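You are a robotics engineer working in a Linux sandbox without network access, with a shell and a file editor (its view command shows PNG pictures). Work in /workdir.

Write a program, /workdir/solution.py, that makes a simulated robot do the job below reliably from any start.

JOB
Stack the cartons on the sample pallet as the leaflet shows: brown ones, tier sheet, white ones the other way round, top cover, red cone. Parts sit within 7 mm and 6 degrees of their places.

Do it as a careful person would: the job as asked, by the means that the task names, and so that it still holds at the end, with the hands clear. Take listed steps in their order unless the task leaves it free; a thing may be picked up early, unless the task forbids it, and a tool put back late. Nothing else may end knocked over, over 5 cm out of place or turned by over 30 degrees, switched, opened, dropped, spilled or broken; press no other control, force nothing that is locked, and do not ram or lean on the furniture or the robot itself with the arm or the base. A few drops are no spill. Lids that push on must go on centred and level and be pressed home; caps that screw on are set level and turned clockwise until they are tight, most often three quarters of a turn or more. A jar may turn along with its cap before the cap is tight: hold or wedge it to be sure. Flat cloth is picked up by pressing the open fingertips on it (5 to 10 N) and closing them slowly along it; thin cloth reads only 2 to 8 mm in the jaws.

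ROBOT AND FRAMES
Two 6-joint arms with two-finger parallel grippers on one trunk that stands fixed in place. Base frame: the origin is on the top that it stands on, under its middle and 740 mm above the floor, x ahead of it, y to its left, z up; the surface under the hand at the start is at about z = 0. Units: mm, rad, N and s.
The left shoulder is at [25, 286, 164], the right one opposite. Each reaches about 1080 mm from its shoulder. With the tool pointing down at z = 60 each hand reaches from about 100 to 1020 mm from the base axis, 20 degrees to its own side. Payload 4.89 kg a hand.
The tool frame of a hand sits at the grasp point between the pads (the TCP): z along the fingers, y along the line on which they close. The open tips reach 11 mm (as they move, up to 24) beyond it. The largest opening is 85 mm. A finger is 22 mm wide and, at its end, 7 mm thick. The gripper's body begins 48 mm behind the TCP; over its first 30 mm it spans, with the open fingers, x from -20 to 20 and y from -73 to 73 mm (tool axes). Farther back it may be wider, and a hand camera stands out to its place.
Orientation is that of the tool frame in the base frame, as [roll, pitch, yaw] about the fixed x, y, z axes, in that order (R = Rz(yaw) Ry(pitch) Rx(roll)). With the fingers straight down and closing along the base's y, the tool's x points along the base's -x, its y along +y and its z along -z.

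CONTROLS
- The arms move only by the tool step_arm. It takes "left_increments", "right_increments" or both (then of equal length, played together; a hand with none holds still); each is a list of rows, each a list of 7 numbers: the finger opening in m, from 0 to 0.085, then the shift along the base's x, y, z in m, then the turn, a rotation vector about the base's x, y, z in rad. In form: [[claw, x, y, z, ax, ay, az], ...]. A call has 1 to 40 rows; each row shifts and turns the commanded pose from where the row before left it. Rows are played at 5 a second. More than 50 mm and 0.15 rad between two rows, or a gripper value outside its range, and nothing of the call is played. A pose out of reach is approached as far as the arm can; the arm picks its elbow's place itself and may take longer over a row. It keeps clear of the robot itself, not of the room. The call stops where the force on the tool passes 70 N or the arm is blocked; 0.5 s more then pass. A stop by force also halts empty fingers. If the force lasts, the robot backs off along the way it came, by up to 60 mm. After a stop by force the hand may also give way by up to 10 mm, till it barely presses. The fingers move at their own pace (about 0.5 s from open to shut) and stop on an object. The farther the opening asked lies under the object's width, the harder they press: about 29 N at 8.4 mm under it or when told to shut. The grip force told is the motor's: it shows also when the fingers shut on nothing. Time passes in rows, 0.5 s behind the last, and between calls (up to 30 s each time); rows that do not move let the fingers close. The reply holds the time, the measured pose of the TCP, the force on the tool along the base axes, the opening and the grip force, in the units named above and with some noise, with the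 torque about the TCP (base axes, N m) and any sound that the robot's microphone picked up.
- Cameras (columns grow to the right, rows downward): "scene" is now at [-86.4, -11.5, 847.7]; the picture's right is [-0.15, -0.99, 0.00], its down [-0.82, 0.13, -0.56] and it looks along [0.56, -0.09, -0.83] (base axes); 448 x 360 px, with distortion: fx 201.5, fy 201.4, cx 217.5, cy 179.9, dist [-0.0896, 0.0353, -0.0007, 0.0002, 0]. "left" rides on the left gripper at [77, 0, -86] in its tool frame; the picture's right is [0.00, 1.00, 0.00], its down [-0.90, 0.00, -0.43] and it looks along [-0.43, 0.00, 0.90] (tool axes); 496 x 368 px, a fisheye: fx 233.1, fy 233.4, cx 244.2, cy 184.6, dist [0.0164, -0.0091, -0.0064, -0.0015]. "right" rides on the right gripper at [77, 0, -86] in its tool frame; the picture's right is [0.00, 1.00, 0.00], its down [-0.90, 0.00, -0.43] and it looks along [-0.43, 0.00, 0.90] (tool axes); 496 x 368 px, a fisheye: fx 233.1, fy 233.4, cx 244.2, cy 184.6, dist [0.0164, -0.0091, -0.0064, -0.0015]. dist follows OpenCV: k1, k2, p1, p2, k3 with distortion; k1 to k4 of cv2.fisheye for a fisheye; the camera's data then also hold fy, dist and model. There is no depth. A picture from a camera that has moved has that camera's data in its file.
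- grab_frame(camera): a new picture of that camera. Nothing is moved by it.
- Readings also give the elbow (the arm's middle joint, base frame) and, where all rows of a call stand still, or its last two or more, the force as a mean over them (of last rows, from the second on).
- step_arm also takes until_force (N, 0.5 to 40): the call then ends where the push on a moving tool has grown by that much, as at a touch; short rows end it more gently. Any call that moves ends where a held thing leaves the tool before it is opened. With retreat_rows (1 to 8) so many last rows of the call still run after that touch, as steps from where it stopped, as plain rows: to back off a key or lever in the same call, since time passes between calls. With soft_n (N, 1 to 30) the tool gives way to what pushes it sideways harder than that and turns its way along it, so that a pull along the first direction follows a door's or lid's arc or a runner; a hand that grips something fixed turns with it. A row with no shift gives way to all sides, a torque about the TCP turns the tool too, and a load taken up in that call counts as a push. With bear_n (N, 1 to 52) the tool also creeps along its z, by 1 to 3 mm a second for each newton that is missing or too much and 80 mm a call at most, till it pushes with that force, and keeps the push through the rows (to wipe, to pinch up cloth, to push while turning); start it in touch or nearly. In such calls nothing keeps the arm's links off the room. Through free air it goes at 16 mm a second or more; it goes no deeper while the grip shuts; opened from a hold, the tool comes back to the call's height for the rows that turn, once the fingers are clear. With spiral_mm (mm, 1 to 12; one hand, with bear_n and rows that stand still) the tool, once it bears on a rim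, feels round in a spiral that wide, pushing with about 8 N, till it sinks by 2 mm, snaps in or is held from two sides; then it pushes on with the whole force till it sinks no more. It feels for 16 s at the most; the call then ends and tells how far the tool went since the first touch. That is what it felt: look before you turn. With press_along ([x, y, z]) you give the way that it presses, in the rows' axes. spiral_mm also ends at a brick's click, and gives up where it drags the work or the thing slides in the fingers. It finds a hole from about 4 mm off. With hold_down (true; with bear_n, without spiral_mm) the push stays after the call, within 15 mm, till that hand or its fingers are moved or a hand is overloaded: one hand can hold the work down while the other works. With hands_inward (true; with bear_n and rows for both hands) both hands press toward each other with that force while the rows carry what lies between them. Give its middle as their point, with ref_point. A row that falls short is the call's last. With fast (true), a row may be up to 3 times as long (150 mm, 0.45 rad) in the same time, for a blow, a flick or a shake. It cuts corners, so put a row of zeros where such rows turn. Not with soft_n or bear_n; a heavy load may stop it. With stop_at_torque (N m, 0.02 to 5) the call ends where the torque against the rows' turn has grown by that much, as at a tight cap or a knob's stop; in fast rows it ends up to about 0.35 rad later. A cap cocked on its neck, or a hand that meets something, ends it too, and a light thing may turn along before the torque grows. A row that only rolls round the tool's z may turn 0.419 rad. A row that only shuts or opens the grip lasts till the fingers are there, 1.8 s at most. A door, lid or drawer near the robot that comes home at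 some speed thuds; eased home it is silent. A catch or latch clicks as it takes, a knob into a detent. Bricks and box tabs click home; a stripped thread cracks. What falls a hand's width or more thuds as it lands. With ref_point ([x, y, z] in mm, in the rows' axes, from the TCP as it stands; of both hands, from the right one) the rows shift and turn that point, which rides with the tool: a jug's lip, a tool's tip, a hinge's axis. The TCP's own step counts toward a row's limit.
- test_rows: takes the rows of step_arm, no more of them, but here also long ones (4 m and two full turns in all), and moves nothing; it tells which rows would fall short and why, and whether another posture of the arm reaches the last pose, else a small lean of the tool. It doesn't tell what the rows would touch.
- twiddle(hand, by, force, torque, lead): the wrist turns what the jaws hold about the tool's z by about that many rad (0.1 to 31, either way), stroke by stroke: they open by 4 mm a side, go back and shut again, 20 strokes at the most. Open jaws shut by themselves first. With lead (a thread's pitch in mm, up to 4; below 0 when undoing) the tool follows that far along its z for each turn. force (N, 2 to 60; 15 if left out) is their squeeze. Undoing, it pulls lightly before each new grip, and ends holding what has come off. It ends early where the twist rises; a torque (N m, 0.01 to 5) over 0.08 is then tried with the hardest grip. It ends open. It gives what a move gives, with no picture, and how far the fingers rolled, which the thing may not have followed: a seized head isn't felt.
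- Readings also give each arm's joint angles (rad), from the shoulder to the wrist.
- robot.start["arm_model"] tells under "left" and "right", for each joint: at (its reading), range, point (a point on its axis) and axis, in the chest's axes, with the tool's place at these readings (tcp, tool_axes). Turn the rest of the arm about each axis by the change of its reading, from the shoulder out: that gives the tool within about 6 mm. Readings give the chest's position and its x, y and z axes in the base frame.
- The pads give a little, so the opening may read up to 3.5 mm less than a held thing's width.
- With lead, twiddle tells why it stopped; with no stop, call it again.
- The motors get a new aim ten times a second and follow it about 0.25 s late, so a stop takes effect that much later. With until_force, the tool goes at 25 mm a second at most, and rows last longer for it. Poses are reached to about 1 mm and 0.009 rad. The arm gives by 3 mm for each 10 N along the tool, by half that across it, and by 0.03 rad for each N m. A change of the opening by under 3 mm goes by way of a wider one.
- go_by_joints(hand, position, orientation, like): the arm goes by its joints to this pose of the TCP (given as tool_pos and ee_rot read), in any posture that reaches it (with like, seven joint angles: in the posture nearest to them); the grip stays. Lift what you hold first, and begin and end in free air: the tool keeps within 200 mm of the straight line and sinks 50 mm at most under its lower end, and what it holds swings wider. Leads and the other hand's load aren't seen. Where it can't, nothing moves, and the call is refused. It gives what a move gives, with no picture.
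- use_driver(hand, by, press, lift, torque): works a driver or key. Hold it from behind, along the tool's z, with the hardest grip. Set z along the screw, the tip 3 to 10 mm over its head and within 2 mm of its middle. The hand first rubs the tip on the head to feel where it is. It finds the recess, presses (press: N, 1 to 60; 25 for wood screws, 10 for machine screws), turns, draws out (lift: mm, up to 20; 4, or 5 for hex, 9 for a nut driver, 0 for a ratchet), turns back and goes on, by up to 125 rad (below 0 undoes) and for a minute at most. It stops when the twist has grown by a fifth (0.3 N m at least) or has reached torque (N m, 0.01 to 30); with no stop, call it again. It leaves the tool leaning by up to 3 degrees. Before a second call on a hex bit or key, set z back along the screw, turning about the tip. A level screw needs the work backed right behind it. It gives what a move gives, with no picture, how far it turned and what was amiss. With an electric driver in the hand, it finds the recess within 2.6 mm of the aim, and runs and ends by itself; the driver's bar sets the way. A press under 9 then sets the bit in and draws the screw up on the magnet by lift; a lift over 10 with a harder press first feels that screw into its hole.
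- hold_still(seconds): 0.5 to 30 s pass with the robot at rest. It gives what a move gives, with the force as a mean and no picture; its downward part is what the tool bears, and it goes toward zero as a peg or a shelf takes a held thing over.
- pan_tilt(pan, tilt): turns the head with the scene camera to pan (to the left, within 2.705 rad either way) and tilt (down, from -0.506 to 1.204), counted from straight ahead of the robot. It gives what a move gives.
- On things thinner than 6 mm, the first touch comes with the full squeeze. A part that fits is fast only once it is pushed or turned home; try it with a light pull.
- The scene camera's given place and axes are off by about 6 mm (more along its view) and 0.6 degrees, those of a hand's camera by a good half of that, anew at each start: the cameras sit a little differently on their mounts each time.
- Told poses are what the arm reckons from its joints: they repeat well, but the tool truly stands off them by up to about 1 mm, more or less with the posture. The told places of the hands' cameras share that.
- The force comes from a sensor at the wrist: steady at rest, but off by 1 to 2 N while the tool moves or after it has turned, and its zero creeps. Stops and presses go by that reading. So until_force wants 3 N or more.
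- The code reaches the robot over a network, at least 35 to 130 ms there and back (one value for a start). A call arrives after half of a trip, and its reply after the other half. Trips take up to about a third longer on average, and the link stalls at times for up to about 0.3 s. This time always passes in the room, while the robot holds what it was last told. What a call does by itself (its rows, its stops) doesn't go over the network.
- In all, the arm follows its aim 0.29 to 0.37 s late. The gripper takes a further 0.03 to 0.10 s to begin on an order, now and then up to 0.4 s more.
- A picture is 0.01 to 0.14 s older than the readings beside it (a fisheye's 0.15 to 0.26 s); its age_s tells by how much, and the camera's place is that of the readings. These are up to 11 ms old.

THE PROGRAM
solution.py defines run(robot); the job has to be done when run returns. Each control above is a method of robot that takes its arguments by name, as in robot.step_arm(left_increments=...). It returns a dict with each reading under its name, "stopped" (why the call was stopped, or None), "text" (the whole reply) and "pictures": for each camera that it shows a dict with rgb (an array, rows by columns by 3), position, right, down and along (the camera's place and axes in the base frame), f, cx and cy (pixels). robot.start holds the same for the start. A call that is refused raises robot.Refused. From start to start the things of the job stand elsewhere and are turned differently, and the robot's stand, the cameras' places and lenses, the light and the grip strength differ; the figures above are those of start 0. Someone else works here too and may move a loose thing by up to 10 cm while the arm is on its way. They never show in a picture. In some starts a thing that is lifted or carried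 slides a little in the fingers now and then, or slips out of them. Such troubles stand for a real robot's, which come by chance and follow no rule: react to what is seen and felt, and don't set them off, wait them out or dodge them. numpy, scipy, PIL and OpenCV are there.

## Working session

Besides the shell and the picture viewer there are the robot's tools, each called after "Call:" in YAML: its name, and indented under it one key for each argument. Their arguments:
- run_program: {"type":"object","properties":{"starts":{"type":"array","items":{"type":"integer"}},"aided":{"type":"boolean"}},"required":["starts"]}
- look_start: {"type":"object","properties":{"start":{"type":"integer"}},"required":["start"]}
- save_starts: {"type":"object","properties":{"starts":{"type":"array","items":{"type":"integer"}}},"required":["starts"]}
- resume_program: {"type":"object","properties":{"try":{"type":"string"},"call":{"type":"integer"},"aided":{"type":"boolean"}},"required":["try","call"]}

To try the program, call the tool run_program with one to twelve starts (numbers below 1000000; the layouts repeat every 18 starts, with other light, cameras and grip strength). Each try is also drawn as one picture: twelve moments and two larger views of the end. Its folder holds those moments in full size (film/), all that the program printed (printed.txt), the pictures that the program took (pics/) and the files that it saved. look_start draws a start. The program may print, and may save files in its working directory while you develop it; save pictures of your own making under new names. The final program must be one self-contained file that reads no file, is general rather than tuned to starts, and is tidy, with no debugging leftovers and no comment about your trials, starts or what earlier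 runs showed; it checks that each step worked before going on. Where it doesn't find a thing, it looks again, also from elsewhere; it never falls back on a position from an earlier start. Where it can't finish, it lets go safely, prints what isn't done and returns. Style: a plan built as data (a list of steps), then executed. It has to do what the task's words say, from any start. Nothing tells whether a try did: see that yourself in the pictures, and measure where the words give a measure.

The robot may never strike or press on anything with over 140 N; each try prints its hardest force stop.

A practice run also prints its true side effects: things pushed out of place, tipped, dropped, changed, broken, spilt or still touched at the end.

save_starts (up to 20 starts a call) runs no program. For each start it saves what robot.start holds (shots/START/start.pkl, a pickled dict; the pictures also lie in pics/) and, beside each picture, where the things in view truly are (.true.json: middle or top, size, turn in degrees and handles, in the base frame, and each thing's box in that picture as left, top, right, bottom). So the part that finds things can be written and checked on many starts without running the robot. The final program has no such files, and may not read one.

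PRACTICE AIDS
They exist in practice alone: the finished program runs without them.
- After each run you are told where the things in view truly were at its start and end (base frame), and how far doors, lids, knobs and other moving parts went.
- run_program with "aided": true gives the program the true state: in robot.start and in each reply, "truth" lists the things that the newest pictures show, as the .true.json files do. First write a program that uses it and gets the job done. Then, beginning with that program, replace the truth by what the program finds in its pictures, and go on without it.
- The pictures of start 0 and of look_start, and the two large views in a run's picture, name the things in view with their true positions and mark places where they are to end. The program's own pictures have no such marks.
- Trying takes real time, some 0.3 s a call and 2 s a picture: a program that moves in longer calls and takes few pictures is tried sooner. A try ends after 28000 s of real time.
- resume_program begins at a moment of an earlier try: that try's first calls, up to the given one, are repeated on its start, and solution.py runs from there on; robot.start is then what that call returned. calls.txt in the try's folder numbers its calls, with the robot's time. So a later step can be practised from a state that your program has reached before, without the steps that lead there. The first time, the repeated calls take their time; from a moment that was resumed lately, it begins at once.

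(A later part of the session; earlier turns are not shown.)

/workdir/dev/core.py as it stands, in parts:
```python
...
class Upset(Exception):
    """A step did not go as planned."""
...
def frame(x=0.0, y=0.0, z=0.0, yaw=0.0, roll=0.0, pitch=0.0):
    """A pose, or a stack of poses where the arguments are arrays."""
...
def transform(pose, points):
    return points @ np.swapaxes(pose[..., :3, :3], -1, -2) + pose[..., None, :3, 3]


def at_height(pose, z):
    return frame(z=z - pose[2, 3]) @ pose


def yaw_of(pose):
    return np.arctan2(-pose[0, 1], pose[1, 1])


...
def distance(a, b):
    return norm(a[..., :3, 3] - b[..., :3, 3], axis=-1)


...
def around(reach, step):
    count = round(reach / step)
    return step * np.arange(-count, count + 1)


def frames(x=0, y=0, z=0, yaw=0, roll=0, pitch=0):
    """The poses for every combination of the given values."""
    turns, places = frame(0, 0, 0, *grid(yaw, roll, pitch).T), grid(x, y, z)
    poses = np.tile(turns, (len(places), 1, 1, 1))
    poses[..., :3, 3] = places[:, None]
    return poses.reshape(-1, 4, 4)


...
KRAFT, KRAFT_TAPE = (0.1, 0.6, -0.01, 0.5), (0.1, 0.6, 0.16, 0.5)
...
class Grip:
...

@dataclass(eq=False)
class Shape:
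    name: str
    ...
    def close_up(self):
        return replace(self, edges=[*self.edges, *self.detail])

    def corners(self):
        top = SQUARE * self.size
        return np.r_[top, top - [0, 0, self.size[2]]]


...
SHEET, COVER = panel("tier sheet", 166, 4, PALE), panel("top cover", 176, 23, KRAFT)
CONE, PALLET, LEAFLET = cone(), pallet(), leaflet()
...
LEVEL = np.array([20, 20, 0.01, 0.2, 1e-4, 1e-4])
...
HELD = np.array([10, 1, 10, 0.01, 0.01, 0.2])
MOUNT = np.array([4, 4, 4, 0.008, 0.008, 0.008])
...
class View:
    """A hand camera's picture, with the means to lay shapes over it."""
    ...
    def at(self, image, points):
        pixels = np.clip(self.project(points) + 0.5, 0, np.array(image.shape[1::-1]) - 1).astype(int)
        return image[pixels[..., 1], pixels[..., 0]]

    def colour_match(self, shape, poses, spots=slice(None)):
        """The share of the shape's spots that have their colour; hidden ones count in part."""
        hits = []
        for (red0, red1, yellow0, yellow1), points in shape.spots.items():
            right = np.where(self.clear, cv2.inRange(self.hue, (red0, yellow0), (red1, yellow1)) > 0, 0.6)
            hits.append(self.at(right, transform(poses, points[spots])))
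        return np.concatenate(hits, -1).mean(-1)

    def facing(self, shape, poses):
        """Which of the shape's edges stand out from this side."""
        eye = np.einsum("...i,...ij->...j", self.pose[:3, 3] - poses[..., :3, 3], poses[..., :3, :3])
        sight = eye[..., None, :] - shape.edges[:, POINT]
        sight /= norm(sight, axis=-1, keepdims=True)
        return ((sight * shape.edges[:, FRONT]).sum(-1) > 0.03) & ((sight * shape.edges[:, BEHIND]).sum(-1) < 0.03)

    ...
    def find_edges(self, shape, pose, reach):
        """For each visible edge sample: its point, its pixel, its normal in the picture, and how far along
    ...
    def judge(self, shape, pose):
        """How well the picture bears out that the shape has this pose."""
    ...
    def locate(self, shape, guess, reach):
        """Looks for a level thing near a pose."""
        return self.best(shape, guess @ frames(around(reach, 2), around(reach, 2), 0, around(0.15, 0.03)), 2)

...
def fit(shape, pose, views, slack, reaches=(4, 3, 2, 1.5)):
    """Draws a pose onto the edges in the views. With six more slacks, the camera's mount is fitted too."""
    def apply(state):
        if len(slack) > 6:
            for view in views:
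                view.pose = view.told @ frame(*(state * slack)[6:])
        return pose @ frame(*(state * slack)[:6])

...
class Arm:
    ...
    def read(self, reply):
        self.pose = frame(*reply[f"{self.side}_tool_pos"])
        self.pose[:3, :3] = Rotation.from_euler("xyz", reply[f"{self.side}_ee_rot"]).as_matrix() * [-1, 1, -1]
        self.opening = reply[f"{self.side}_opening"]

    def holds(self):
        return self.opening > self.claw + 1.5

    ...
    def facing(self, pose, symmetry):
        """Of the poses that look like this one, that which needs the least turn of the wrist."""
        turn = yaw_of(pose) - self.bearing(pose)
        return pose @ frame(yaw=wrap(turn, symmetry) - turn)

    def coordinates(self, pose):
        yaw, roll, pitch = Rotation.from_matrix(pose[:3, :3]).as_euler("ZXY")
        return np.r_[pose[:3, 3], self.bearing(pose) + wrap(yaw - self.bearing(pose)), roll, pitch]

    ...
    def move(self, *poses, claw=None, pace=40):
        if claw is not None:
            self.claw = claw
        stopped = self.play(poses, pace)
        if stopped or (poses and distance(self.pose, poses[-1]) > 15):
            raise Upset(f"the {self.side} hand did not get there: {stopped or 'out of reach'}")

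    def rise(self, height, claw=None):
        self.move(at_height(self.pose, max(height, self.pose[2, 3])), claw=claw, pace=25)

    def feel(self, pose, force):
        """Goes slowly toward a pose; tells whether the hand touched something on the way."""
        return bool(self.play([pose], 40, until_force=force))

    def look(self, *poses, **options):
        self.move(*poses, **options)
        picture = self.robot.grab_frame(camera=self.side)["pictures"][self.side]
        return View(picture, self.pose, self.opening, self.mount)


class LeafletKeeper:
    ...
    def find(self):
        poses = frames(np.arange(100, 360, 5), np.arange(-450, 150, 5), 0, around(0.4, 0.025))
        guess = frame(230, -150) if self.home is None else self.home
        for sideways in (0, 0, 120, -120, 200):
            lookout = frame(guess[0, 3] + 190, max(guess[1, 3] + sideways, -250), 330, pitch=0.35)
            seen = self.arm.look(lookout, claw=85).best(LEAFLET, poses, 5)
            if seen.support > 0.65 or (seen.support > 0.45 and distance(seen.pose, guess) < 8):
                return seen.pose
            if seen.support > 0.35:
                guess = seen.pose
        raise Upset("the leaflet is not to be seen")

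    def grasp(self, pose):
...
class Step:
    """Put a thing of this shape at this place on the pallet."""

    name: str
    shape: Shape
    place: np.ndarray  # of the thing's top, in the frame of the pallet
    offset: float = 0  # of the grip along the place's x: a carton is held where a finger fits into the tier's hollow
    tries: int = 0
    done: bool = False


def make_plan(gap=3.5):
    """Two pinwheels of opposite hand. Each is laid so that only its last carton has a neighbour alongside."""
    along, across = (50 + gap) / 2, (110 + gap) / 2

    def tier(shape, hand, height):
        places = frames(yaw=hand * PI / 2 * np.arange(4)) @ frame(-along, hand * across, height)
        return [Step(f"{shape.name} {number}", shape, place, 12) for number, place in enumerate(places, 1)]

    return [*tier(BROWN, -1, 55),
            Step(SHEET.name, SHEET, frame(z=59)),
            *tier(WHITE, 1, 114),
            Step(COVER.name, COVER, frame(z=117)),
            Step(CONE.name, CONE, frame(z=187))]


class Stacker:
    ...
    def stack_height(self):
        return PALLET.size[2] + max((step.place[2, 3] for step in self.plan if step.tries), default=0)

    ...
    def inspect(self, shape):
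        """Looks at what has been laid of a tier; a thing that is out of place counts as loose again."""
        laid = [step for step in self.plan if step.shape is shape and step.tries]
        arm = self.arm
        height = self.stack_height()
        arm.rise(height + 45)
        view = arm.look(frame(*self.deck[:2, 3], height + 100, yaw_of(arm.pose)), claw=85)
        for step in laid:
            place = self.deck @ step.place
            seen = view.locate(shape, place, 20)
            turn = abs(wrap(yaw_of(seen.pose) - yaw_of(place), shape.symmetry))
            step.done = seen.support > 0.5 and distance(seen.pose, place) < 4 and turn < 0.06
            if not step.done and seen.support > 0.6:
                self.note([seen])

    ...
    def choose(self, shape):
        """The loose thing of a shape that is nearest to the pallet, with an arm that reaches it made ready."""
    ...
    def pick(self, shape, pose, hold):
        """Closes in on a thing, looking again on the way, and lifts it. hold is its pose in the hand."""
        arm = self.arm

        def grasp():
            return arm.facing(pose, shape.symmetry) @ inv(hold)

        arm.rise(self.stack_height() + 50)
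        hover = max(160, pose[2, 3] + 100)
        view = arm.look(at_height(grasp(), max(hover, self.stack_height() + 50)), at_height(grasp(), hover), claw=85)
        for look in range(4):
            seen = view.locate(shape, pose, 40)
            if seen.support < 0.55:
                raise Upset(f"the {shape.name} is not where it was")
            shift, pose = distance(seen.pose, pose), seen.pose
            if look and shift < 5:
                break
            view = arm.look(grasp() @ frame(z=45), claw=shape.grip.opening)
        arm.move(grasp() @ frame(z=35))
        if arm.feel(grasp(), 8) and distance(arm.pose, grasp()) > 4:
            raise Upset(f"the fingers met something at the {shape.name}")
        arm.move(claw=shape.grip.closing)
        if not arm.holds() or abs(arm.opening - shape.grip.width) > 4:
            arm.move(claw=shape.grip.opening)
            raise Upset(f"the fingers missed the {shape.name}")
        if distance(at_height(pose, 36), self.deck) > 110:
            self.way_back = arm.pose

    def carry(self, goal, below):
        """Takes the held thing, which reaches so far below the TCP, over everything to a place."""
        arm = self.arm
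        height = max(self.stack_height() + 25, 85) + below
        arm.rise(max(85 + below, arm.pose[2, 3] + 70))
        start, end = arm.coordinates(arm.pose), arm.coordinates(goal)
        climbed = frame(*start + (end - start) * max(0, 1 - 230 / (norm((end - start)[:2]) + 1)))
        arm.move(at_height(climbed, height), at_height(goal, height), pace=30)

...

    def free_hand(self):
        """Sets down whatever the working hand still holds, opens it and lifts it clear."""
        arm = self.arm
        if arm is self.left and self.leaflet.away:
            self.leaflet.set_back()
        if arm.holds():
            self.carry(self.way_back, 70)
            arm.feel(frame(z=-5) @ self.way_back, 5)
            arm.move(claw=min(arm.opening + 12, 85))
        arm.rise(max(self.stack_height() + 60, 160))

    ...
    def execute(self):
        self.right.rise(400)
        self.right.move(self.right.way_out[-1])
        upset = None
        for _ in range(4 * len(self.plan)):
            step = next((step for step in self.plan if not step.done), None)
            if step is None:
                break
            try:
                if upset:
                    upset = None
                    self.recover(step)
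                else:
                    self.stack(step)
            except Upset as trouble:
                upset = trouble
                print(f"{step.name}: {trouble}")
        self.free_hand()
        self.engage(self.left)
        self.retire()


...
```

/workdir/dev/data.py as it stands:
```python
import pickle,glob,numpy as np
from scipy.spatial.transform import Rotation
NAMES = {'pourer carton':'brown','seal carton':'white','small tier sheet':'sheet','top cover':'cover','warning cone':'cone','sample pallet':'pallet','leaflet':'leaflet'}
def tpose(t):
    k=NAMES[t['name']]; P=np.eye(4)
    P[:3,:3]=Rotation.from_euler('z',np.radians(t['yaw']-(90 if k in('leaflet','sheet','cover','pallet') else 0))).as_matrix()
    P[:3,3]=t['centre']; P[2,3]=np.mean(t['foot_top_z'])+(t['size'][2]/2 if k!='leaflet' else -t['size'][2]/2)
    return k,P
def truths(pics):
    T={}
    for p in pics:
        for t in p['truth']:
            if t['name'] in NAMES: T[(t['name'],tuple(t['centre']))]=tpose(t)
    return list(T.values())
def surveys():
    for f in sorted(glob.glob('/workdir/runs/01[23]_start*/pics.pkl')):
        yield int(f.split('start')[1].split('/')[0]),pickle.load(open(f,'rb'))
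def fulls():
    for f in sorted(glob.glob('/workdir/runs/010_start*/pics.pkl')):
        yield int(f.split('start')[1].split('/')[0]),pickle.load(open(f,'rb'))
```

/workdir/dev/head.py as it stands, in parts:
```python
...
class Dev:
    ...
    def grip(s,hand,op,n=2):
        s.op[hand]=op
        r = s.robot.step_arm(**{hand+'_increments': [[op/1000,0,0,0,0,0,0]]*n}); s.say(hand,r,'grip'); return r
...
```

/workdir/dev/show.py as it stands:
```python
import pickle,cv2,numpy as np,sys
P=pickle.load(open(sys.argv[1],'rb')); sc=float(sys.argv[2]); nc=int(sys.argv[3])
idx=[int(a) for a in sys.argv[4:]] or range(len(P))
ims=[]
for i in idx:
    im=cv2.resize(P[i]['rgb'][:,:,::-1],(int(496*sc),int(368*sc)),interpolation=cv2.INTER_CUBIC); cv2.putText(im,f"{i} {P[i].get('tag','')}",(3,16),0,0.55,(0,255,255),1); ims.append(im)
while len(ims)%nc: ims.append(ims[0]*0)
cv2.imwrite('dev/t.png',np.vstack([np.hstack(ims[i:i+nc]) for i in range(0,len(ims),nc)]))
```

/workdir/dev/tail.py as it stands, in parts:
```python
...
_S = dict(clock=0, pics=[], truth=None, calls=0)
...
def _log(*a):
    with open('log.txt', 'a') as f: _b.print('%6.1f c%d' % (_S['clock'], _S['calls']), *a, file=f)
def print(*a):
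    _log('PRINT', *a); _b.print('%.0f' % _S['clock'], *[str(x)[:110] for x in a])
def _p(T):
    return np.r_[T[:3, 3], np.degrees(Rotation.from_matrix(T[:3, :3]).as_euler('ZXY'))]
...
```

```bash
cd /workdir && grep -e calib runs/015_start57/log.txt | cut -c1-200; cat > dev/c1.py <<'E'
import sys,pickle; sys.path.insert(0,'dev')
from core import *
np.set_printoptions(linewidth=200,precision=2,suppress=True)
P=pickle.load(open('runs/015_start57/pics.pkl','rb'))
for k in (0,6,12,18):
    vs=[View(p,p['hand'],p['opening'],np.eye(4)) for p in P[k:k+6]]
    pose=vs[4].locate(PALLET,frame(520,-150,36),20).pose
    pose=fit(PALLET,pose,vs,np.r_[LEVEL,MOUNT],(8,6,4,3,2,1.5,1.5))
    print(pose[:3,3],[(round(v.judge(PALLET,pose).support,2),round(float(v.colour_match(PALLET,pose)),2)) for v in vs])
    if k==0:
        for v in vs[3:]: print(v.at(v.hue,transform(pose,PALLET.spots[KRAFT])).T)
E
python dev/c1.py; python dev/show.py runs/015_start57/pics.pkl 0.8 3 3 4 5
```

```text
  28.6 c15     calibrate pic 5 pallet [ 514.7 -146.4   36.    -0.7    0.     0. ] sup 0.96 ev 108 ERR [-5.3  3.6 -0.  -0.7] tilt 0
  56.4 c29     calibrate pic 11 pallet [ 514.5 -146.4   36.    -0.7    0.     0. ] sup 0.96 ev 107 ERR [-5.5  3.6 -0.  -0.7] tilt 0
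  84.4 c43     calibrate pic 17 pallet [ 514.4 -146.5   36.    -0.7    0.     0. ] sup 0.96 ev 107 ERR [-5.6  3.5 -0.  -0.7] tilt 0
 112.5 c57     calibrate pic 23 pallet [ 514.6 -146.4   36.    -0.7    0.     0. ] sup 0.96 ev 107 ERR [-5.4  3.6 -0.  -0.7] tilt 0
 112.5 c57   calib pallet [ 519.4 -150.5   36.    -0.1    0.     0. ] sup 0.00 ev -inf ERR [-0.6 -0.5 -0.  -0.1] tilt 0 mount [-2.   4.2  2.1 -0.3 -0.3  0.4]
 240.7 c121     calibrate pic 40 tier sheet [ 464.2 -385.4   22.    -0.1   -0.     0. ] sup 0.98 ev 70 ERR [-0.8 -0.4 -0.  -0.1] tilt 0
 240.7 c121   calib tier sheet [ 465.5 -384.    22.     0.1    0.     0. ] sup 0.00 ev -inf ERR [ 0.5  1.  -0.   0.1] tilt 0 mount [-1.8 -0.3 -0.1  0.1 -0.2  0.6]
[ 516.32 -147.7    36.  ] [(np.float64(0.87), 1.0), (np.float64(0.9), 1.0), (np.float64(0.87), 1.0), (np.float64(0.42), 1.0), (np.float64(0.96), 1.0), (np.float64(0.79), 1.0)]
[[0.35 0.39 0.33 0.33 0.33 0.29 0.33 0.36 0.35]
 [0.16 0.19 0.11 0.18 0.15 0.13 0.15 0.19 0.15]]
[[0.37 0.4  0.34 0.35 0.35 0.33 0.34 0.37 0.32]
 [0.2  0.21 0.14 0.2  0.18 0.14 0.15 0.2  0.14]]
[[0.41 0.4  0.35 0.35 0.33 0.36 0.35 0.37 0.33]
 [0.21 0.22 0.14 0.17 0.16 0.18 0.18 0.2  0.14]]
[ 516.2  -147.74   36.  ] [(np.float64(0.87), 1.0), (np.float64(0.88), 1.0), (np.float64(0.85), 1.0), (np.float64(0.42), 1.0), (np.float64(0.96), 1.0), (np.float64(0.79), 1.0)]
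[ 516.11 -147.94   36.  ] [(np.float64(0.89), 1.0), (np.float64(0.9), 1.0), (np.float64(0.88), 1.0), (np.float64(0.42), 1.0), (np.float64(0.95), 1.0), (np.float64(0.79), 1.0)]
[ 519.39 -150.5    36.  ] [(np.float64(0.89), 1.0), (np.float64(0.96), 1.0), (np.float64(0.96), 1.0), (np.float64(0.94), 1.0), (np.float64(0.96), 1.0), (np.float64(0.94), 1.0)]
```

View /workdir/dev/t.png

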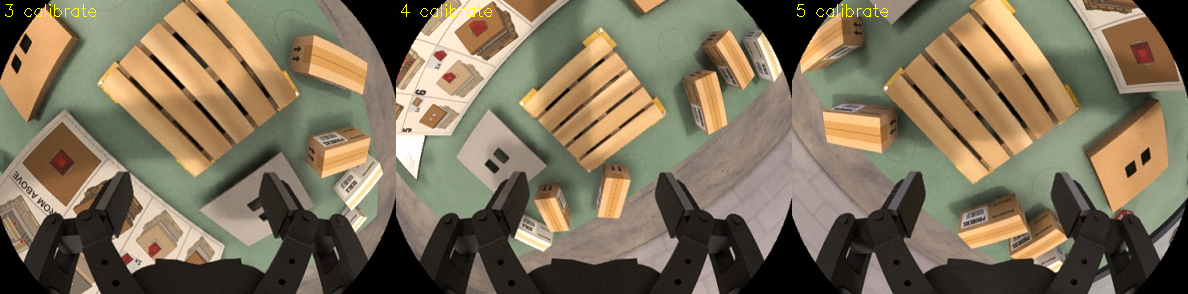

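```bash
cd /workdir && cat > dev/ed.py <<'E'
class Ed:
    def __init__(s,f='/workdir/dev/core.py'): s.f=f; s.s=open(f).read()
    def rep(s,a,b,n=1):
        assert s.s.count(a)==n,(a,s.s.count(a)); s.s=s.s.replace(a,b)
    def span(s,a,z,b):
        """replace from the start of a up to (not including) z"""
        assert s.s.count(a)==1,(a,s.s.count(a)); i=s.s.index(a); j=s.s.index(z,i+len(a)) if z else len(s.s); s.s=s.s[:i]+b+s.s[j:]
    def save(s):
        open(s.f,'w').write(s.s)
        open('/workdir/solution.py','w').write(open('/workdir/dev/core.py').read()+open('/workdir/dev/tail.py').read())
E
python - <<'E'
import sys; sys.path.insert(0,'dev')
from ed import Ed
e=Ed()
e.rep('Grip(-9, 64, 50, 45.5)','Grip(-9, 64, 50, 44.5)')
e.span('def fit(shape, pose, views','    def apply','''def fit(shape, guesses, views, slack):
    """Draws a shape onto the edges in the views, from a guess at its pose in each of them.

    With six more slacks, the camera's mount is fitted too, and the views are corrected for it.
    """
    pose = guesses[0]

''')
e.span('    best = np.zeros(len(slack))','\n\n# ---','''    best = np.zeros(len(slack))
    for reach in (4, 3, 2, 1.5):
        matches = [view.find_edges(shape, guess, reach) for view, guess in zip(views, guesses)]
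        best = least_squares(misfit, best, args=(matches,), loss="cauchy", f_scale=reach / 3, max_nfev=len(slack) + 2).x
        guesses = [apply(best)] * len(views)
    return guesses[0]
''')
e.rep('fit(shape, guess, [self], slack)','fit(shape, [guess], [self], slack)')
e.span('        pose = close[1].locate','        if min(view.judge','''        guess = close[1].locate(shape, seen.pose, 80).pose
        apparent = {view: view.locate(shape, guess, 24) for view in close + views}
        usable = [view for view in apparent if view in close or apparent[view].support > 0.4]
        pose = fit(shape, [apparent[view].pose for view in usable], usable, np.r_[LEVEL, MOUNT])
''')
e.rep('for view in close) < 0.5:','for view in close) < 0.7:')
e.rep('''close[0].pose, True
''','''close[0].pose, True
        for view in views:
            view.pose = view.told @ arm.mount
''')
e.save()
E
cat > dev/c1.py <<'E'
import sys,pickle,glob,itertools; sys.path.insert(0,'dev')
from core import *
from data import *
np.set_printoptions(linewidth=200,precision=2,suppress=True)
for f in sorted(glob.glob('runs/01[0-5]*/pics.pkl'))[int(sys.argv[1])::2]:
  P=pickle.load(open(f,'rb'))
  for cam,sh,nm,n in (('left',PALLET,'pallet',6),('right',SHEET,'sheet',5)):
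    C=[p for p in P if p['cam']==cam and p['tag'] in('survey','calib','calibrate')][:n]
    if len(C)<5: continue
    T=dict(truths(C))[nm]
    vs=[View(p,p['hand'],p['opening'],np.eye(4)) for p in C]; close=vs[-3:]; views=vs[:-3]
    mid=max(close,key=lambda v:v.hand[2,3])
    guess=mid.locate(sh,T,20).pose
    apparent = {view: view.locate(sh, guess, 24) for view in close + views}
    usable = [view for view in apparent if view in close or apparent[view].support > 0.4]
    pose = fit(sh, [apparent[view].pose for view in usable], usable, np.r_[LEVEL, MOUNT])
    print(f[5:-9],cam[0],(pose-T)[:2,3],np.degrees(yaw_of(pose)).round(2),np.array([a.support for a in apparent.values()]),np.array([v.judge(sh,pose).support for v in usable]))
E
python dev/c1.py 0 > /tmp/a & python dev/c1.py 1 > /tmp/b; wait; cat /tmp/a /tmp/b
```

```text
010_start0 l [0.54 0.29] -0.06 [0.94 0.92 0.91 0.89 0.94] [0.96 0.94 0.94 0.88 0.94]
010_start0 r [ 0.38 -0.42] 0.07 [0.85 0.74 0.   0.92 0.9 ] [0.98 0.98 0.13 0.99 0.99]
010_start13 l [ 0.4  -0.24] 0.01 [0.97 0.94 0.94 0.88 0.97] [0.97 0.94 0.95 0.89 0.96]
010_start13 r [-0.2   0.45] -0.02 [0.99 0.97 0.   0.98 0.99] [0.99 0.98 0.19 0.98 0.99]
012_start36 l [0.49 0.58] 0.03 [0.97 0.92 0.95 0.91 0.96 0.96] [0.97 0.94 0.94 0.91 0.95 0.96]
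012_start38 l [-0.5   0.99] 0.05 [0.57 0.35 0.36 0.78 0.75 0.75] [0.97 0.95 0.95 0.88 0.96 0.96]
012_start40 l [-0.24 -0.72] -0.06 [0.95 0.95 0.95 0.9  0.96 0.97] [0.97 0.95 0.94 0.87 0.89 0.96]
012_start42 l [ 0.56 -0.22] -0.03 [0.79 0.94 0.95 0.9  0.91 0.88] [0.96 0.94 0.94 0.92 0.96 0.96]
012_start44 l [0.11 0.35] -0.0 [0.62 0.95 0.35 0.87 0.84 0.84] [0.96 0.94 0.94 0.9  0.96 0.96]
012_start46 l [-0.42  0.33] 0.0 [0.55 0.95 0.94 0.81 0.78 0.71] [0.96 0.94 0.93 0.9  0.95 0.96]
013_start48 l [0.51 0.03] 0.02 [0.81 0.95 0.95 0.88 0.92 0.87] [0.97 0.95 0.95 0.88 0.96 0.95]
013_start50 l [0.7  0.42] -0.02 [0.89 0.94 0.93 0.83 0.95 0.93] [0.96 0.94 0.93 0.83 0.96 0.94]
013_start52 l [-0.35  0.24] 0.04 [0.97 0.94 0.92 0.87 0.95 0.95] [0.97 0.94 0.94 0.89 0.96 0.95]
014_start54 l [-0.82  0.02] -0.01 [0.95 0.65 0.94 0.83 0.82 0.79] [0.94 0.96 0.94 0.9  0.95 0.96]
014_start54 r [0.4  0.03] -0.12 [0.52 0.68 0.52 0.83 0.86] [0.99 0.99 0.99 0.98 0.99]
015_start55 l [0.32 0.02] 0.02 [0.94 0.94 0.94 0.89 0.96 0.97] [0.95 0.97 0.94 0.9  0.97 0.97]
015_start55 r [-0.33  0.14] -0.0 [0.47 0.62 0.46 0.77 0.82] [0.99 0.99 0.99 0.99 0.99]
015_start57 l [-0.49 -0.46] -0.01 [0.94 0.96 0.95 0.89 0.96 0.95] [0.95 0.96 0.94 0.88 0.95 0.96]
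015_start57 r [0.49 1.01] 0.12 [0.99 0.98 0.99 0.99 0.97] [0.99 0.99 0.99 0.98 0.99]
015_start59 l [-0.63 -0.15] -0.07 [0.95 0.79 0.95 0.8  0.87 0.89] [0.94 0.96 0.94 0.88 0.95 0.97]
015_start59 r [0.16 0.13] -0.03 [0.96 0.98 0.96 0.98 0.97] [0.99 0.97 0.99 0.98 0.99]
010_start11 l [-0.08 -0.59] -0.01 [0.96 0.95 0.94 0.9  0.95] [0.95 0.95 0.94 0.9  0.94]
010_start11 r [ 0.58 -0.23] 0.12 [0.87 0.67 0.   0.94 0.92] [0.99 0.99 0.11 0.99 0.99]
010_start3 l [ 0.83 -0.07] 0.03 [0.79 0.94 0.94 0.85 0.89] [0.96 0.95 0.94 0.86 0.96]
010_start3 r [-0.5   0.21] -0.01 [0.87 0.89 0.   0.98 0.95] [0.99 0.95 0.15 0.98 0.98]
012_start37 l [0.53 0.04] 0.03 [0.91 0.94 0.94 0.89 0.95 0.97] [0.96 0.95 0.94 0.89 0.95 0.98]
012_start39 l [-0.08 -0.27] -0.01 [0.92 0.94 0.95 0.91 0.95 0.94] [0.96 0.93 0.94 0.91 0.96 0.97]
012_start41 l [ 1.2  -0.12] -0.02 [0.97 0.93 0.92 0.87 0.94 0.97] [0.97 0.95 0.94 0.88 0.93 0.96]
012_start43 l [ 0.16 -0.67] -0.11 [0.91 0.93 0.94 0.88 0.96 0.97] [0.96 0.94 0.94 0.87 0.97 0.96]
012_start45 l [0.09 0.32] -0.01 [0.83 0.95 0.94 0.91 0.93 0.94] [0.96 0.94 0.93 0.89 0.95 0.97]
012_start47 l [ 0.82 -0.06] 0.02 [0.76 0.94 0.93 0.81 0.85 0.84] [0.95 0.94 0.93 0.88 0.96 0.94]
013_start49 l [ 0.15 -1.41] -0.12 [0.86 0.93 0.94 0.9  0.95 0.91] [0.96 0.93 0.94 0.89 0.96 0.96]
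013_start51 l [-1.14  0.35] 0.1 [0.91 0.94 0.94 0.87 0.93 0.92] [0.96 0.94 0.94 0.88 0.95 0.94]
013_start53 l [ 0.3  -0.96] -0.01 [0.95 0.94 0.94 0.9  0.96 0.96] [0.97 0.95 0.94 0.9  0.95 0.96]
014_start55 l [0.45 0.12] 0.05 [0.94 0.94 0.94 0.89 0.96 0.96] [0.94 0.97 0.94 0.91 0.97 0.97]
014_start55 r [-0.38  0.23] -0.09 [0.46 0.62 0.47 0.75 0.81] [0.99 0.99 0.99 0.98 0.99]
015_start56 l [0.12 0.42] 0.01 [0.44 0.68 0.94 0.77 0.8  0.81] [0.94 0.96 0.94 0.88 0.96 0.96]
015_start56 r [-0.48  0.47] -0.02 [0.65 0.9  0.65 0.97 0.95] [0.99 0.99 0.99 0.98 0.99]
015_start58 l [-0.45  1.27] 0.04 [0.94 0.85 0.95 0.87 0.92 0.92] [0.94 0.96 0.95 0.91 0.96 0.97]
015_start58 r [ 0.02 -0.02] 0.03 [0.52 0.76 0.52 0.85 0.95] [0.99 0.99 0.99 0.99 0.99]
015_start60 l [0.06 0.13] -0.07 [0.95 0.88 0.94 0.84 0.95 0.95] [0.95 0.96 0.94 0.84 0.96 0.95]
015_start60 r [-0.15 -0.24] -0.06 [0.47 0.7  0.48 0.9  0.87] [0.99 0.99 0.99 0.98 0.99]
```

```bash
cd /workdir && python - <<'E'
import sys; sys.path.insert(0,'dev')
from ed import Ed
e=Ed()
e.span('        if stopped or (poses and','    def rise','''        if stopped:
            raise Upset(stopped)

''')
e.rep('lookout = frame(guess[0, 3] + 190,','lookout = frame(max(guess[0, 3] + 190, 400),')
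e.span('    offset: float = 0  # of the grip','    tries','''    neighbour: "Step" = None  # the step whose carton lies alongside
''')
e.span('        return [Step(f"{shape.name} {number}"','\n    return [*tier','''        steps = [Step(f"{shape.name} {number}", shape, place) for number, place in enumerate(places, 1)]
        for step, following in zip(steps, steps[1:] + steps[:1]):
            step.neighbour = following
        return steps
''')
e.rep('view.locate(shape, place, 20)','view.locate(shape, place, 40)')
e.rep('''        if arm.feel(grasp(), 8) and distance(arm.pose, grasp()) > 4:''','''        arm.feel(grasp(), 8)
        if distance(arm.pose, grasp()) > 4:''')
e.span('    def carry(self','    def free_hand','''    def check_hold(self, shape, hold):
        """The pose in the hand of a thing that was taken up with this hold and may have slid since."""
        arm = self.arm
        if not arm.holds():
            raise Upset(f"the {shape.name} has slipped out")
        if shape is CONE:
            return frame(z=(arm.opening - shape.grip.width) / CONE_TAPER) @ hold
        view = arm.look()
        seen = view.best(shape.close_up(), view.hand @ SLIDES @ hold, 1.5, HELD)
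        if seen.support < 0.45:
            raise Upset(f"the {shape.name} hangs askew in the hand")
        return inv(view.hand) @ seen.pose

    def carry(self, goal, below):
        """Takes a held thing, which reaches so far below the TCP, over the stack or past it."""
        arm = self.arm
        height = max(self.stack_height(), 55) + HEADROOM + below
        start, end = arm.coordinates(arm.pose), arm.coordinates(goal)
        climbed = frame(*start + (end - start) * max(0, 1 - 230 / (norm((end - start)[:2]) + 1)))
        arm.move(at_height(climbed, height), at_height(goal, height), pace=30)

    def lay(self, step, place, hold):
        """Lifts the gripped thing and sets it down at its place, allowing for how it slides in the fingers."""
        arm, shape = self.arm, step.shape
        arm.rise(arm.pose[2, 3] + 85)
        below = -transform(self.check_hold(shape, hold), shape.corners())[:, 2].min()
        self.carry(place @ inv(hold), below)
        above = arm.pose[2, 3]
        for nudge in frame([0, -2, -2, 2, 2], [0, -2, 2, -2, 2]):
            goal = place @ nudge @ inv(self.check_hold(shape, hold))
            arm.move(at_height(goal, above))
            touched = arm.feel(frame(z=-10) @ goal, 5)
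            if touched and arm.pose[2, 3] < goal[2, 3] + 7:
                arm.move(claw=shape.grip.opening - 2)
                step.tries += 1
                return
            arm.rise(above)
        raise Upset(f"the {shape.name} does not go down into its place")

    def stack(self, step):
        shape = step.shape
        thing = self.choose(shape)
        self.loose.remove(thing)
        nominal = self.deck @ step.place
        place = self.arm.facing(nominal, shape.symmetry)
        # Beside a neighbour, a finger finds room only in the hollow of the pinwheel, off the carton's middle.
        offset = 12 if step.neighbour and step.neighbour.tries else 0
        hold = frame(-offset * place[:3, 0] @ nominal[:3, 0], 0, -shape.grip.height)
        self.pick(shape, thing.pose, hold)
        self.lay(step, place, hold)
        self.inspect(shape)

''')
e.rep('''@dataclass(eq=False)
class Step:''','''HEADROOM = 38  # under a carried thing: enough for it to slide down in the fingers on the way
SLIDES = frames(around(18, 1.5), 0, np.arange(-24, 5, 2), pitch=around(0.48, 0.04))
CONE_TAPER = 32 / 70


@dataclass(eq=False)
class Step:''')
e.rep('for _ in range(4 * len(self.plan)):','for _ in range(27):')
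e.save()
E
cat > dev/rep.sh <<'E'
#!/bin/bash
# short report of runs: rep.sh NNN
for f in /workdir/runs/$1_*/log.txt; do echo "== $f"; grep -e inhand -e STOP -e PRINT -e Error -e "done .*?" $f | grep -v -e "PRINT.*stopped in" -e "Not done: \[\]" | sed -e 's/\[[^]]*\] sup/sup/' -e 's/: the held.*one//' | awk '!/inhand/{print;next} {split($0,a,"inhand"); gsub(/[][]/," ",a[2]); split(a[2],b," "); if (b[6]>6||b[6]<-6|| ($0~/carton/ && b[3]<2) || ($0~/sheet|cover/ && b[3]<-12)) print}' | cut -c1-170; done
E
chmod +x dev/rep.sh
python - <<'E'
import sys; sys.path.insert(0,'/workdir/dev')
from ed import Ed
e=Ed('/workdir/dev/tail.py')
e.rep("_log('PRINT', *a); _b.print('%.0f' % _S['clock'], *[str(x)[:110] for x in a])","_log('PRINT', *a)\n    if 'ot done' in str(a[0]) or 'Done' in str(a[0]): _b.print(*a)")
e.save()
E
```

```text
(no output)
```

Call:
run_program:
  starts: [61,62,63,64,65,66,67,68,69,70,71,55]
  aided: true

```text
start 61: the program ran to its end; ended at 489 s after 262 calls; force stops 0; side effects: none; picture: runs/016_start61/film.png
truly, at the start (base frame, mm): pourer carton middle [460.0, -594.0, 28.0], turned -56.0 degrees; pourer carton middle [675.0, -54.0, 28.0], turned -71.0 degrees; pourer carton middle [659.0, -379.0, 28.0], turned -160.0 degrees; pourer carton middle [668.0, 66.0, 28.0], turned -176.0 degrees; seal carton middle [635.0, 184.0, 28.0], turned -168.0 degrees; seal carton middle [640.0, -500.0, 28.0], turned 176.0 degrees; seal carton middle [605.0, 344.0, 28.0], turned -110.0 degrees; seal carton middle [615.0, -658.0, 28.0], turned -64.0 degrees; small tier sheet middle [465.0, -385.0, 20.0], turned 90.0 degrees; top cover middle [433.0, 77.0, 12.0], turned 35.0 degrees; warning cone middle [359.0, 277.0,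 35.0], turned 168.0 degrees; sample pallet middle [520.0, -150.0, 18.0], turned 90.0 degrees
truly, at the end (base frame, mm): pourer carton middle [493.0, -206.0, 64.0], turned 0.0 degrees; pourer carton middle [463.0, -123.0, 64.0], turned 90.0 degrees; seal carton middle [547.0, -207.0, 123.0], turned 180.0 degrees; seal carton middle [493.0, -94.0, 123.0], turned -180.0 degrees; seal carton middle [463.0, -178.0, 123.0], turned 90.0 degrees; small tier sheet middle [519.0, -150.0, 93.0], turned 90.0 degrees; top cover middle [520.0, -150.0, 142.0], turned 90.0 degrees; warning cone middle [519.0, -150.0, 188.0], turned 180.0 degrees
Not done: []

start 62: the program ran to its end; ended at 519 s after 273 calls; force stops 0; side effects: none; picture: runs/016_start62/film.png
truly, at the start (base frame, mm): pourer carton middle [674.0, -378.0, 28.0], turned -154.0 degrees; pourer carton middle [639.0, 26.0, 28.0], turned 4.0 degrees; pourer carton middle [381.0, -202.0, 28.0], turned 81.0 degrees; pourer carton middle [630.0, 106.0, 28.0], turned 176.0 degrees; seal carton middle [703.0, 218.0, 28.0], turned -65.0 degrees; seal carton middle [668.0, -475.0, 28.0], turned -177.0 degrees; seal carton middle [536.0, 302.0, 28.0], turned -121.0 degrees; seal carton middle [507.0, -546.0, 28.0], turned 6.0 degrees; small tier sheet middle [465.0, -385.0, 20.0], turned 90.0 degrees; top cover middle [442.0, 67.0, 12.0], turned 85.0 degrees; warning cone middle [399.0, 215.0, 35.0], turned -76.0 degrees; sample pallet middle [520.0, -150.0, 18.0], turned 90.0 degrees
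truly, at the end (base frame, mm): pourer carton middle [463.0, -123.0, 64.0], turned -90.0 degrees; pourer carton middle [493.0, -207.0, 64.0], turned 180.0 degrees; seal carton middle [547.0, -207.0, 123.0], turned 0.0 degrees; seal carton middle [493.0, -94.0, 123.0], turned -180.0 degrees; seal carton middle [464.0, -177.0, 123.0], turned 90.0 degrees; small tier sheet middle [520.0, -151.0, 93.0], turned 90.0 degrees; top cover middle [520.0, -151.0, 142.0], turned 90.0 degrees; warning cone middle [520.0, -150.0, 188.0], turned -90.0 degrees
Not done: []

start 63: the program ran to its end; ended at 562 s after 313 calls; force stops 0; side effects: none; picture: runs/016_start63/film.png
truly, at the start (base frame, mm): pourer carton middle [637.0, -318.0, 28.0], turned 178.0 degrees; pourer carton middle [683.0, -157.0, 28.0], turned -86.0 degrees; pourer carton middle [642.0, -398.0, 28.0], turned 169.0 degrees; pourer carton middle [657.0, 23.0, 28.0], turned 55.0 degrees; seal carton middle [644.0, 148.0, 28.0], turned -5.0 degrees; seal carton middle [673.0, -490.0, 28.0], turned 172.0 degrees; seal carton middle [691.0, 307.0, 28.0], turned -62.0 degrees; seal carton middle [473.0, -527.0, 28.0], turned 3.0 degrees; small tier sheet middle [465.0, -385.0, 20.0], turned 90.0 degrees; top cover middle [349.0, 86.0, 12.0], turned -97.0 degrees; warning cone middle [520.0, 312.0, 35.0], turned -143.0 degrees; sample pallet middle [520.0, -150.0, 18.0], turned 90.0 degrees
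truly, at the end (base frame, mm): pourer carton middle [464.0, -123.0, 64.0], turned -90.0 degrees; pourer carton middle [493.0, -207.0, 64.0], turned 0.0 degrees; seal carton middle [493.0, -94.0, 123.0], turned 0.0 degrees; seal carton middle [464.0, -178.0, 123.0], turned -90.0 degrees; seal carton middle [547.0, -207.0, 123.0], turned 0.0 degrees; small tier sheet middle [520.0, -150.0, 93.0], turned 90.0 degrees; top cover middle [519.0, -149.0, 142.0], turned -90.0 degrees; warning cone middle [519.0, -150.0, 188.0], turned -180.0 degrees; leaflet middle [212.0, -245.0, 133.0], turned 94.0 degrees
Not done: []

start 64: the program ran to its end; ended at 476 s after 273 calls; force stops 0; side effects: none; picture: runs/016_start64/film.png
truly, at the start (base frame, mm): pourer carton middle [675.0, -290.0, 28.0], turned 83.0 degrees; pourer carton middle [683.0, -147.0, 28.0], turned 106.0 degrees; pourer carton middle [657.0, -482.0, 28.0], turned -177.0 degrees; pourer carton middle [639.0, 12.0, 28.0], turned 168.0 degrees; seal carton middle [659.0, 114.0, 28.0], turned -174.0 degrees; seal carton middle [641.0, -676.0, 28.0], turned -38.0 degrees; seal carton middle [675.0, 201.0, 28.0], turned 171.0 degrees; seal carton middle [511.0, -617.0, 28.0], turned 83.0 degrees; small tier sheet middle [465.0, -435.0, 20.0], turned 90.0 degrees; top cover middle [381.0, 227.0, 12.0], turned 4.0 degrees; warning cone middle [532.0, 157.0, 35.0], turned 133.0 degrees; sample pallet middle [520.0, -200.0, 18.0], turned 90.0 degrees; leaflet middle [256.0, -164.0, 133.0], turned 88.0 degrees
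truly, at the end (base frame, mm): pourer carton middle [464.0, -175.0, 64.0], turned -90.0 degrees; pourer carton middle [492.0, -257.0, 64.0], turned 180.0 degrees; seal carton middle [464.0, -229.0, 123.0], turned -90.0 degrees; seal carton middle [547.0, -258.0, 123.0], turned 0.0 degrees; seal carton middle [494.0, -144.0, 123.0], turned -180.0 degrees; small tier sheet middle [520.0, -202.0, 93.0], turned 90.0 degrees; top cover middle [519.0, -199.0, 142.0], turned 90.0 degrees; warning cone middle [523.0, -200.0, 188.0], turned 180.0 degrees
Not done: []

start 65: the program ran to its end; ended at 479 s after 262 calls; force stops 0; side effects: none; picture: runs/016_start65/film.png
truly, at the start (base frame, mm): pourer carton middle [554.0, -690.0, 28.0], turned 154.0 degrees; pourer carton middle [657.0, -205.0, 28.0], turned -101.0 degrees; pourer carton middle [434.0, -593.0, 28.0], turned 3.0 degrees; pourer carton middle [665.0, 8.0, 28.0], turned 116.0 degrees; seal carton middle [556.0, 180.0, 28.0], turned 179.0 degrees; seal carton middle [608.0, -474.0, 28.0], turned 84.0 degrees; seal carton middle [641.0, 353.0, 28.0], turned -175.0 degrees; seal carton middle [671.0, -711.0, 28.0], turned 104.0 degrees; small tier sheet middle [465.0, -435.0, 20.0], turned 90.0 degrees; top cover middle [438.0, 20.0, 12.0], turned 162.0 degrees; warning cone middle [389.0, 184.0, 35.0], turned 88.0 degrees; leaflet middle [181.0, -96.0, 133.0], turned 96.0 degrees; sample pallet middle [520.0, -200.0, 18.0], turned 90.0 degrees
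truly, at the end (base frame, mm): pourer carton middle [463.0, -173.0, 64.0], turned -90.0 degrees; pourer carton middle [547.0, -143.0, 64.0], turned 0.0 degrees; pourer carton middle [494.0, -257.0, 64.0], turned -180.0 degrees; seal carton middle [547.0, -257.0, 123.0], turned 180.0 degrees; seal carton middle [493.0, -143.0, 123.0], turned -180.0 degrees; seal carton middle [463.0, -226.0, 123.0], turned -90.0 degrees; small tier sheet middle [519.0, -199.0, 93.0], turned 90.0 degrees; top cover middle [520.0, -200.0, 142.0], turned -90.0 degrees; warning cone middle [520.0, -199.0, 188.0], turned 90.0 degrees
Not done: []

start 66: the program ran to its end; ended at 551 s after 310 calls; force stops 0; side effects: none; picture: runs/016_start66/film.png
truly, at the start (base frame, mm): pourer carton middle [689.0, -231.0, 28.0], turned -170.0 degrees; pourer carton middle [677.0, -121.0, 28.0], turned 81.0 degrees; pourer carton middle [666.0, -361.0, 28.0], turned -92.0 degrees; pourer carton middle [669.0, 96.0, 28.0], turned 173.0 degrees; seal carton middle [644.0, 215.0, 28.0], turned -172.0 degrees; seal carton middle [643.0, -467.0, 28.0], turned 171.0 degrees; seal carton middle [678.0, -7.0, 28.0], turned -15.0 degrees; seal carton middle [473.0, -551.0, 28.0], turned 21.0 degrees; small tier sheet middle [465.0, -385.0, 20.0], turned 90.0 degrees; top cover middle [398.0, 262.0, 12.0], turned 41.0 degrees; warning cone middle [646.0, 318.0, 35.0], turned 10.0 degrees; sample pallet middle [520.0, -150.0, 18.0], turned 90.0 degrees; leaflet middle [191.0, -144.0, 133.0], turned 89.0 degrees
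truly, at the end (base frame, mm): pourer carton middle [493.0, -207.0, 64.0], turned 180.0 degrees; pourer carton middle [463.0, -122.0, 64.0], turned 90.0 degrees; seal carton middle [644.0, 215.0, 28.0], turned -172.0 degrees; seal carton middle [463.0, -177.0, 123.0], turned -90.0 degrees; seal carton middle [493.0, -94.0, 123.0], turned 0.0 degrees; seal carton middle [547.0, -208.0, 123.0], turned 0.0 degrees; small tier sheet middle [520.0, -151.0, 93.0], turned 90.0 degrees; top cover middle [398.0, 262.0, 12.0], turned 41.0 degrees; warning cone middle [646.0, 318.0, 35.0], turned 10.0 degrees
Not done: ['white carton 4', 'top cover', 'red cone']

start 67: the program ran to its end; ended at 494 s after 280 calls; force stops 0; side effects: none; picture: runs/016_start67/film.png
truly, at the start (base frame, mm): pourer carton middle [691.0, -267.0, 28.0], turned -97.0 degrees; pourer carton middle [687.0, -74.0, 28.0], turned 81.0 degrees; pourer carton middle [454.0, -552.0, 28.0], turned 37.0 degrees; pourer carton middle [653.0, 100.0, 28.0], turned -104.0 degrees; seal carton middle [571.0, 403.0, 28.0], turned -15.0 degrees; seal carton middle [645.0, -467.0, 28.0], turned -169.0 degrees; seal carton middle [649.0, 268.0, 28.0], turned 157.0 degrees; seal carton middle [631.0, -606.0, 28.0], turned -25.0 degrees; small tier sheet middle [465.0, -385.0, 20.0], turned 90.0 degrees; top cover middle [462.0, 77.0, 12.0], turned 25.0 degrees; warning cone middle [370.0, 331.0, 35.0], turned -95.0 degrees; sample pallet middle [520.0, -150.0, 18.0], turned 90.0 degrees; leaflet middle [193.0, -82.0, 133.0], turned 84.0 degrees
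truly, at the end (base frame, mm): pourer carton middle [493.0, -208.0, 64.0], turned -180.0 degrees; pourer carton middle [463.0, -124.0, 64.0], turned -90.0 degrees; seal carton middle [494.0, -93.0, 123.0], turned -180.0 degrees; seal carton middle [547.0, -207.0, 123.0], turned -180.0 degrees; seal carton middle [463.0, -178.0, 122.0], turned 90.0 degrees; small tier sheet middle [521.0, -150.0, 93.0], turned 90.0 degrees; top cover middle [520.0, -150.0, 142.0], turned 90.0 degrees; warning cone middle [520.0, -152.0, 188.0], turned -90.0 degrees
Not done: []

start 68: the program ran to its end; ended at 796 s after 390 calls; force stops 0; side effects: none; picture: runs/016_start68/film.png
truly, at the start (base frame, mm): pourer carton middle [637.0, -296.0, 28.0], turned -178.0 degrees; pourer carton middle [610.0, 29.0, 28.0], turned -94.0 degrees; pourer carton middle [628.0, -649.0, 28.0], turned 155.0 degrees; pourer carton middle [667.0, -153.0, 28.0], turned -93.0 degrees; seal carton middle [655.0, 137.0, 28.0], turned 170.0 degrees; seal carton middle [629.0, -419.0, 28.0], turned 136.0 degrees; seal carton middle [558.0, 322.0, 28.0], turned 3.0 degrees; seal carton middle [512.0, -595.0, 28.0], turned -91.0 degrees; small tier sheet middle [465.0, -385.0, 20.0], turned 90.0 degrees; top cover middle [454.0, 74.0, 12.0], turned -171.0 degrees; warning cone middle [664.0, 245.0, 35.0], turned 9.0 degrees; sample pallet middle [520.0, -150.0, 18.0], turned 90.0 degrees; leaflet middle [199.0, -164.0, 133.0], turned 91.0 degrees
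truly, at the end (base frame, mm): pourer carton middle [546.0, -92.0, 64.0], turned -180.0 degrees; pourer carton middle [463.0, -122.0, 64.0], turned -90.0 degrees; pourer carton middle [577.0, -176.0, 64.0], turned -90.0 degrees; pourer carton middle [492.0, -207.0, 64.0], turned 0.0 degrees; seal carton middle [492.0, -93.0, 123.0], turned 180.0 degrees; seal carton middle [547.0, -206.0, 123.0], turned -180.0 degrees; seal carton middle [463.0, -176.0, 123.0], turned -90.0 degrees; seal carton middle [577.0, -122.0, 123.0], turned 90.0 degrees; small tier sheet middle [520.0, -149.0, 93.0], turned 90.0 degrees; top cover middle [454.0, 74.0, 12.0], turned -171.0 degrees; warning cone middle [664.0, 245.0, 35.0], turned 9.0 degrees
Not done: ['white carton 3', 'white carton 4', 'top cover', 'red cone']

start 69: the program ran to its end; ended at 600 s after 346 calls; force stops 0; side effects: none; picture: runs/016_start69/film.png
truly, at the start (base frame, mm): pourer carton middle [681.0, -271.0, 28.0], turned 107.0 degrees; pourer carton middle [675.0, -124.0, 28.0], turned 101.0 degrees; pourer carton middle [660.0, -402.0, 28.0], turned -170.0 degrees; pourer carton middle [686.0, 272.0, 28.0], turned -2.0 degrees; seal carton middle [624.0, 182.0, 28.0], turned 178.0 degrees; seal carton middle [663.0, -613.0, 28.0], turned 95.0 degrees; seal carton middle [573.0, 381.0, 28.0], turned -70.0 degrees; seal carton middle [411.0, -625.0, 28.0], turned -111.0 degrees; small tier sheet middle [465.0, -385.0, 20.0], turned 90.0 degrees; top cover middle [465.0, 85.0, 12.0], turned 90.0 degrees; warning cone middle [440.0, 291.0, 35.0], turned -76.0 degrees; sample pallet middle [520.0, -150.0, 18.0], turned 90.0 degrees; leaflet middle [248.0, -91.0,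 133.0], turned 88.0 degrees
truly, at the end (base frame, mm): pourer carton middle [493.0, -207.0, 64.0], turned 180.0 degrees; pourer carton middle [463.0, -123.0, 64.0], turned -90.0 degrees; seal carton middle [546.0, -208.0, 123.0], turned -180.0 degrees; seal carton middle [494.0, -94.0, 123.0], turned 180.0 degrees; seal carton middle [463.0, -178.0, 123.0], turned 90.0 degrees; small tier sheet middle [520.0, -150.0, 93.0], turned 90.0 degrees; top cover middle [520.0, -151.0, 142.0], turned 90.0 degrees; warning cone middle [518.0, -150.0, 188.0], turned -90.0 degrees
Not done: []

start 70: the program ran to its end; ended at 485 s after 262 calls; force stops 0; side effects: none; picture: runs/016_start70/film.png
truly, at the start (base frame, mm): pourer carton middle [619.0, -319.0, 28.0], turned -179.0 degrees; pourer carton middle [716.0, -195.0, 28.0], turned -95.0 degrees; pourer carton middle [662.0, -388.0, 28.0], turned -177.0 degrees; pourer carton middle [674.0, -20.0, 28.0], turned 66.0 degrees; seal carton middle [649.0, 194.0, 28.0], turned -178.0 degrees; seal carton middle [699.0, -491.0, 28.0], turned 88.0 degrees; seal carton middle [594.0, 285.0, 28.0], turned -6.0 degrees; seal carton middle [475.0, -546.0, 28.0], turned -36.0 degrees; small tier sheet middle [465.0, -385.0, 20.0], turned 90.0 degrees; top cover middle [460.0, 112.0, 12.0], turned 27.0 degrees; warning cone middle [639.0, 95.0, 35.0], turned -106.0 degrees; sample pallet middle [520.0, -150.0, 18.0], turned 90.0 degrees; leaflet middle [195.0, -140.0, 133.0], turned 88.0 degrees
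truly, at the end (base frame, mm): pourer carton middle [464.0, -123.0, 64.0], turned -90.0 degrees; pourer carton middle [494.0, -207.0, 64.0], turned -180.0 degrees; seal carton middle [547.0, -207.0, 123.0], turned 180.0 degrees; seal carton middle [464.0, -177.0, 123.0], turned -90.0 degrees; seal carton middle [494.0, -93.0, 123.0], turned 0.0 degrees; small tier sheet middle [521.0, -149.0, 93.0], turned 90.0 degrees; top cover middle [519.0, -150.0, 142.0], turned 90.0 degrees; warning cone middle [521.0, -151.0, 188.0], turned -90.0 degrees
Not done: []

start 71: the program ran to its end; ended at 495 s after 268 calls; force stops 0; side effects: none; picture: runs/016_start71/film.png
truly, at the start (base frame, mm): pourer carton middle [655.0, -330.0, 28.0], turned -63.0 degrees; pourer carton middle [666.0, 49.0, 28.0], turned -165.0 degrees; pourer carton middle [469.0, -611.0, 28.0], turned -46.0 degrees; pourer carton middle [672.0, -69.0, 28.0], turned -94.0 degrees; seal carton middle [649.0, 378.0, 28.0], turned -161.0 degrees; seal carton middle [652.0, -503.0, 28.0], turned -172.0 degrees; seal carton middle [658.0, 208.0, 28.0], turned -59.0 degrees; seal carton middle [682.0, -601.0, 28.0], turned 175.0 degrees; small tier sheet middle [465.0, -385.0, 20.0], turned 90.0 degrees; top cover middle [480.0, 81.0, 12.0], turned 179.0 degrees; warning cone middle [434.0, 243.0, 35.0], turned -52.0 degrees; sample pallet middle [520.0, -150.0, 18.0], turned 90.0 degrees
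truly, at the end (base frame, mm): pourer carton middle [464.0, -123.0, 64.0], turned 90.0 degrees; pourer carton middle [493.0, -207.0, 64.0], turned 0.0 degrees; seal carton middle [493.0, -95.0, 123.0], turned 180.0 degrees; seal carton middle [547.0, -206.0, 123.0], turned 0.0 degrees; seal carton middle [463.0, -177.0, 123.0], turned -90.0 degrees; small tier sheet middle [520.0, -150.0, 93.0], turned 90.0 degrees; top cover middle [521.0, -150.0, 142.0], turned -90.0 degrees; warning cone middle [519.0, -150.0, 188.0], turned -90.0 degrees
Not done: []

start 55: the program ran to its end; ended at 485 s after 262 calls; force stops 0; side effects: none; picture: runs/016_start55/film.png
truly, at the start (base frame, mm): pourer carton middle [667.0, -325.0, 28.0], turned 0.0 degrees; pourer carton middle [663.0, 9.0, 28.0], turned -175.0 degrees; pourer carton middle [636.0, -405.0, 28.0], turned -176.0 degrees; pourer carton middle [665.0, 96.0, 28.0], turned -173.0 degrees; seal carton middle [651.0, 184.0, 28.0], turned 177.0 degrees; seal carton middle [673.0, -137.0, 28.0], turned 95.0 degrees; seal carton middle [630.0, 358.0, 28.0], turned 124.0 degrees; seal carton middle [592.0, -565.0, 28.0], turned 170.0 degrees; small tier sheet middle [465.0, -385.0, 20.0], turned 90.0 degrees; top cover middle [385.0, 85.0, 12.0], turned 87.0 degrees; warning cone middle [475.0, 241.0, 35.0], turned -122.0 degrees; sample pallet middle [520.0, -150.0, 18.0], turned 90.0 degrees; leaflet middle [228.0, -238.0, 133.0], turned 88.0 degrees
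truly, at the end (base frame, mm): pourer carton middle [494.0, -207.0, 64.0], turned 180.0 degrees; pourer carton middle [463.0, -123.0, 64.0], turned 90.0 degrees; seal carton middle [547.0, -207.0, 123.0], turned -180.0 degrees; seal carton middle [495.0, -93.0, 123.0], turned 0.0 degrees; seal carton middle [464.0, -177.0, 123.0], turned -90.0 degrees; small tier sheet middle [521.0, -150.0, 93.0], turned 90.0 degrees; top cover middle [521.0, -150.0, 142.0], turned 90.0 degrees; warning cone middle [518.0, -149.0, 188.0], turned -90.0 degrees; leaflet middle [230.0, -237.0, 133.0], turned 89.0 degrees
Not done: []
```

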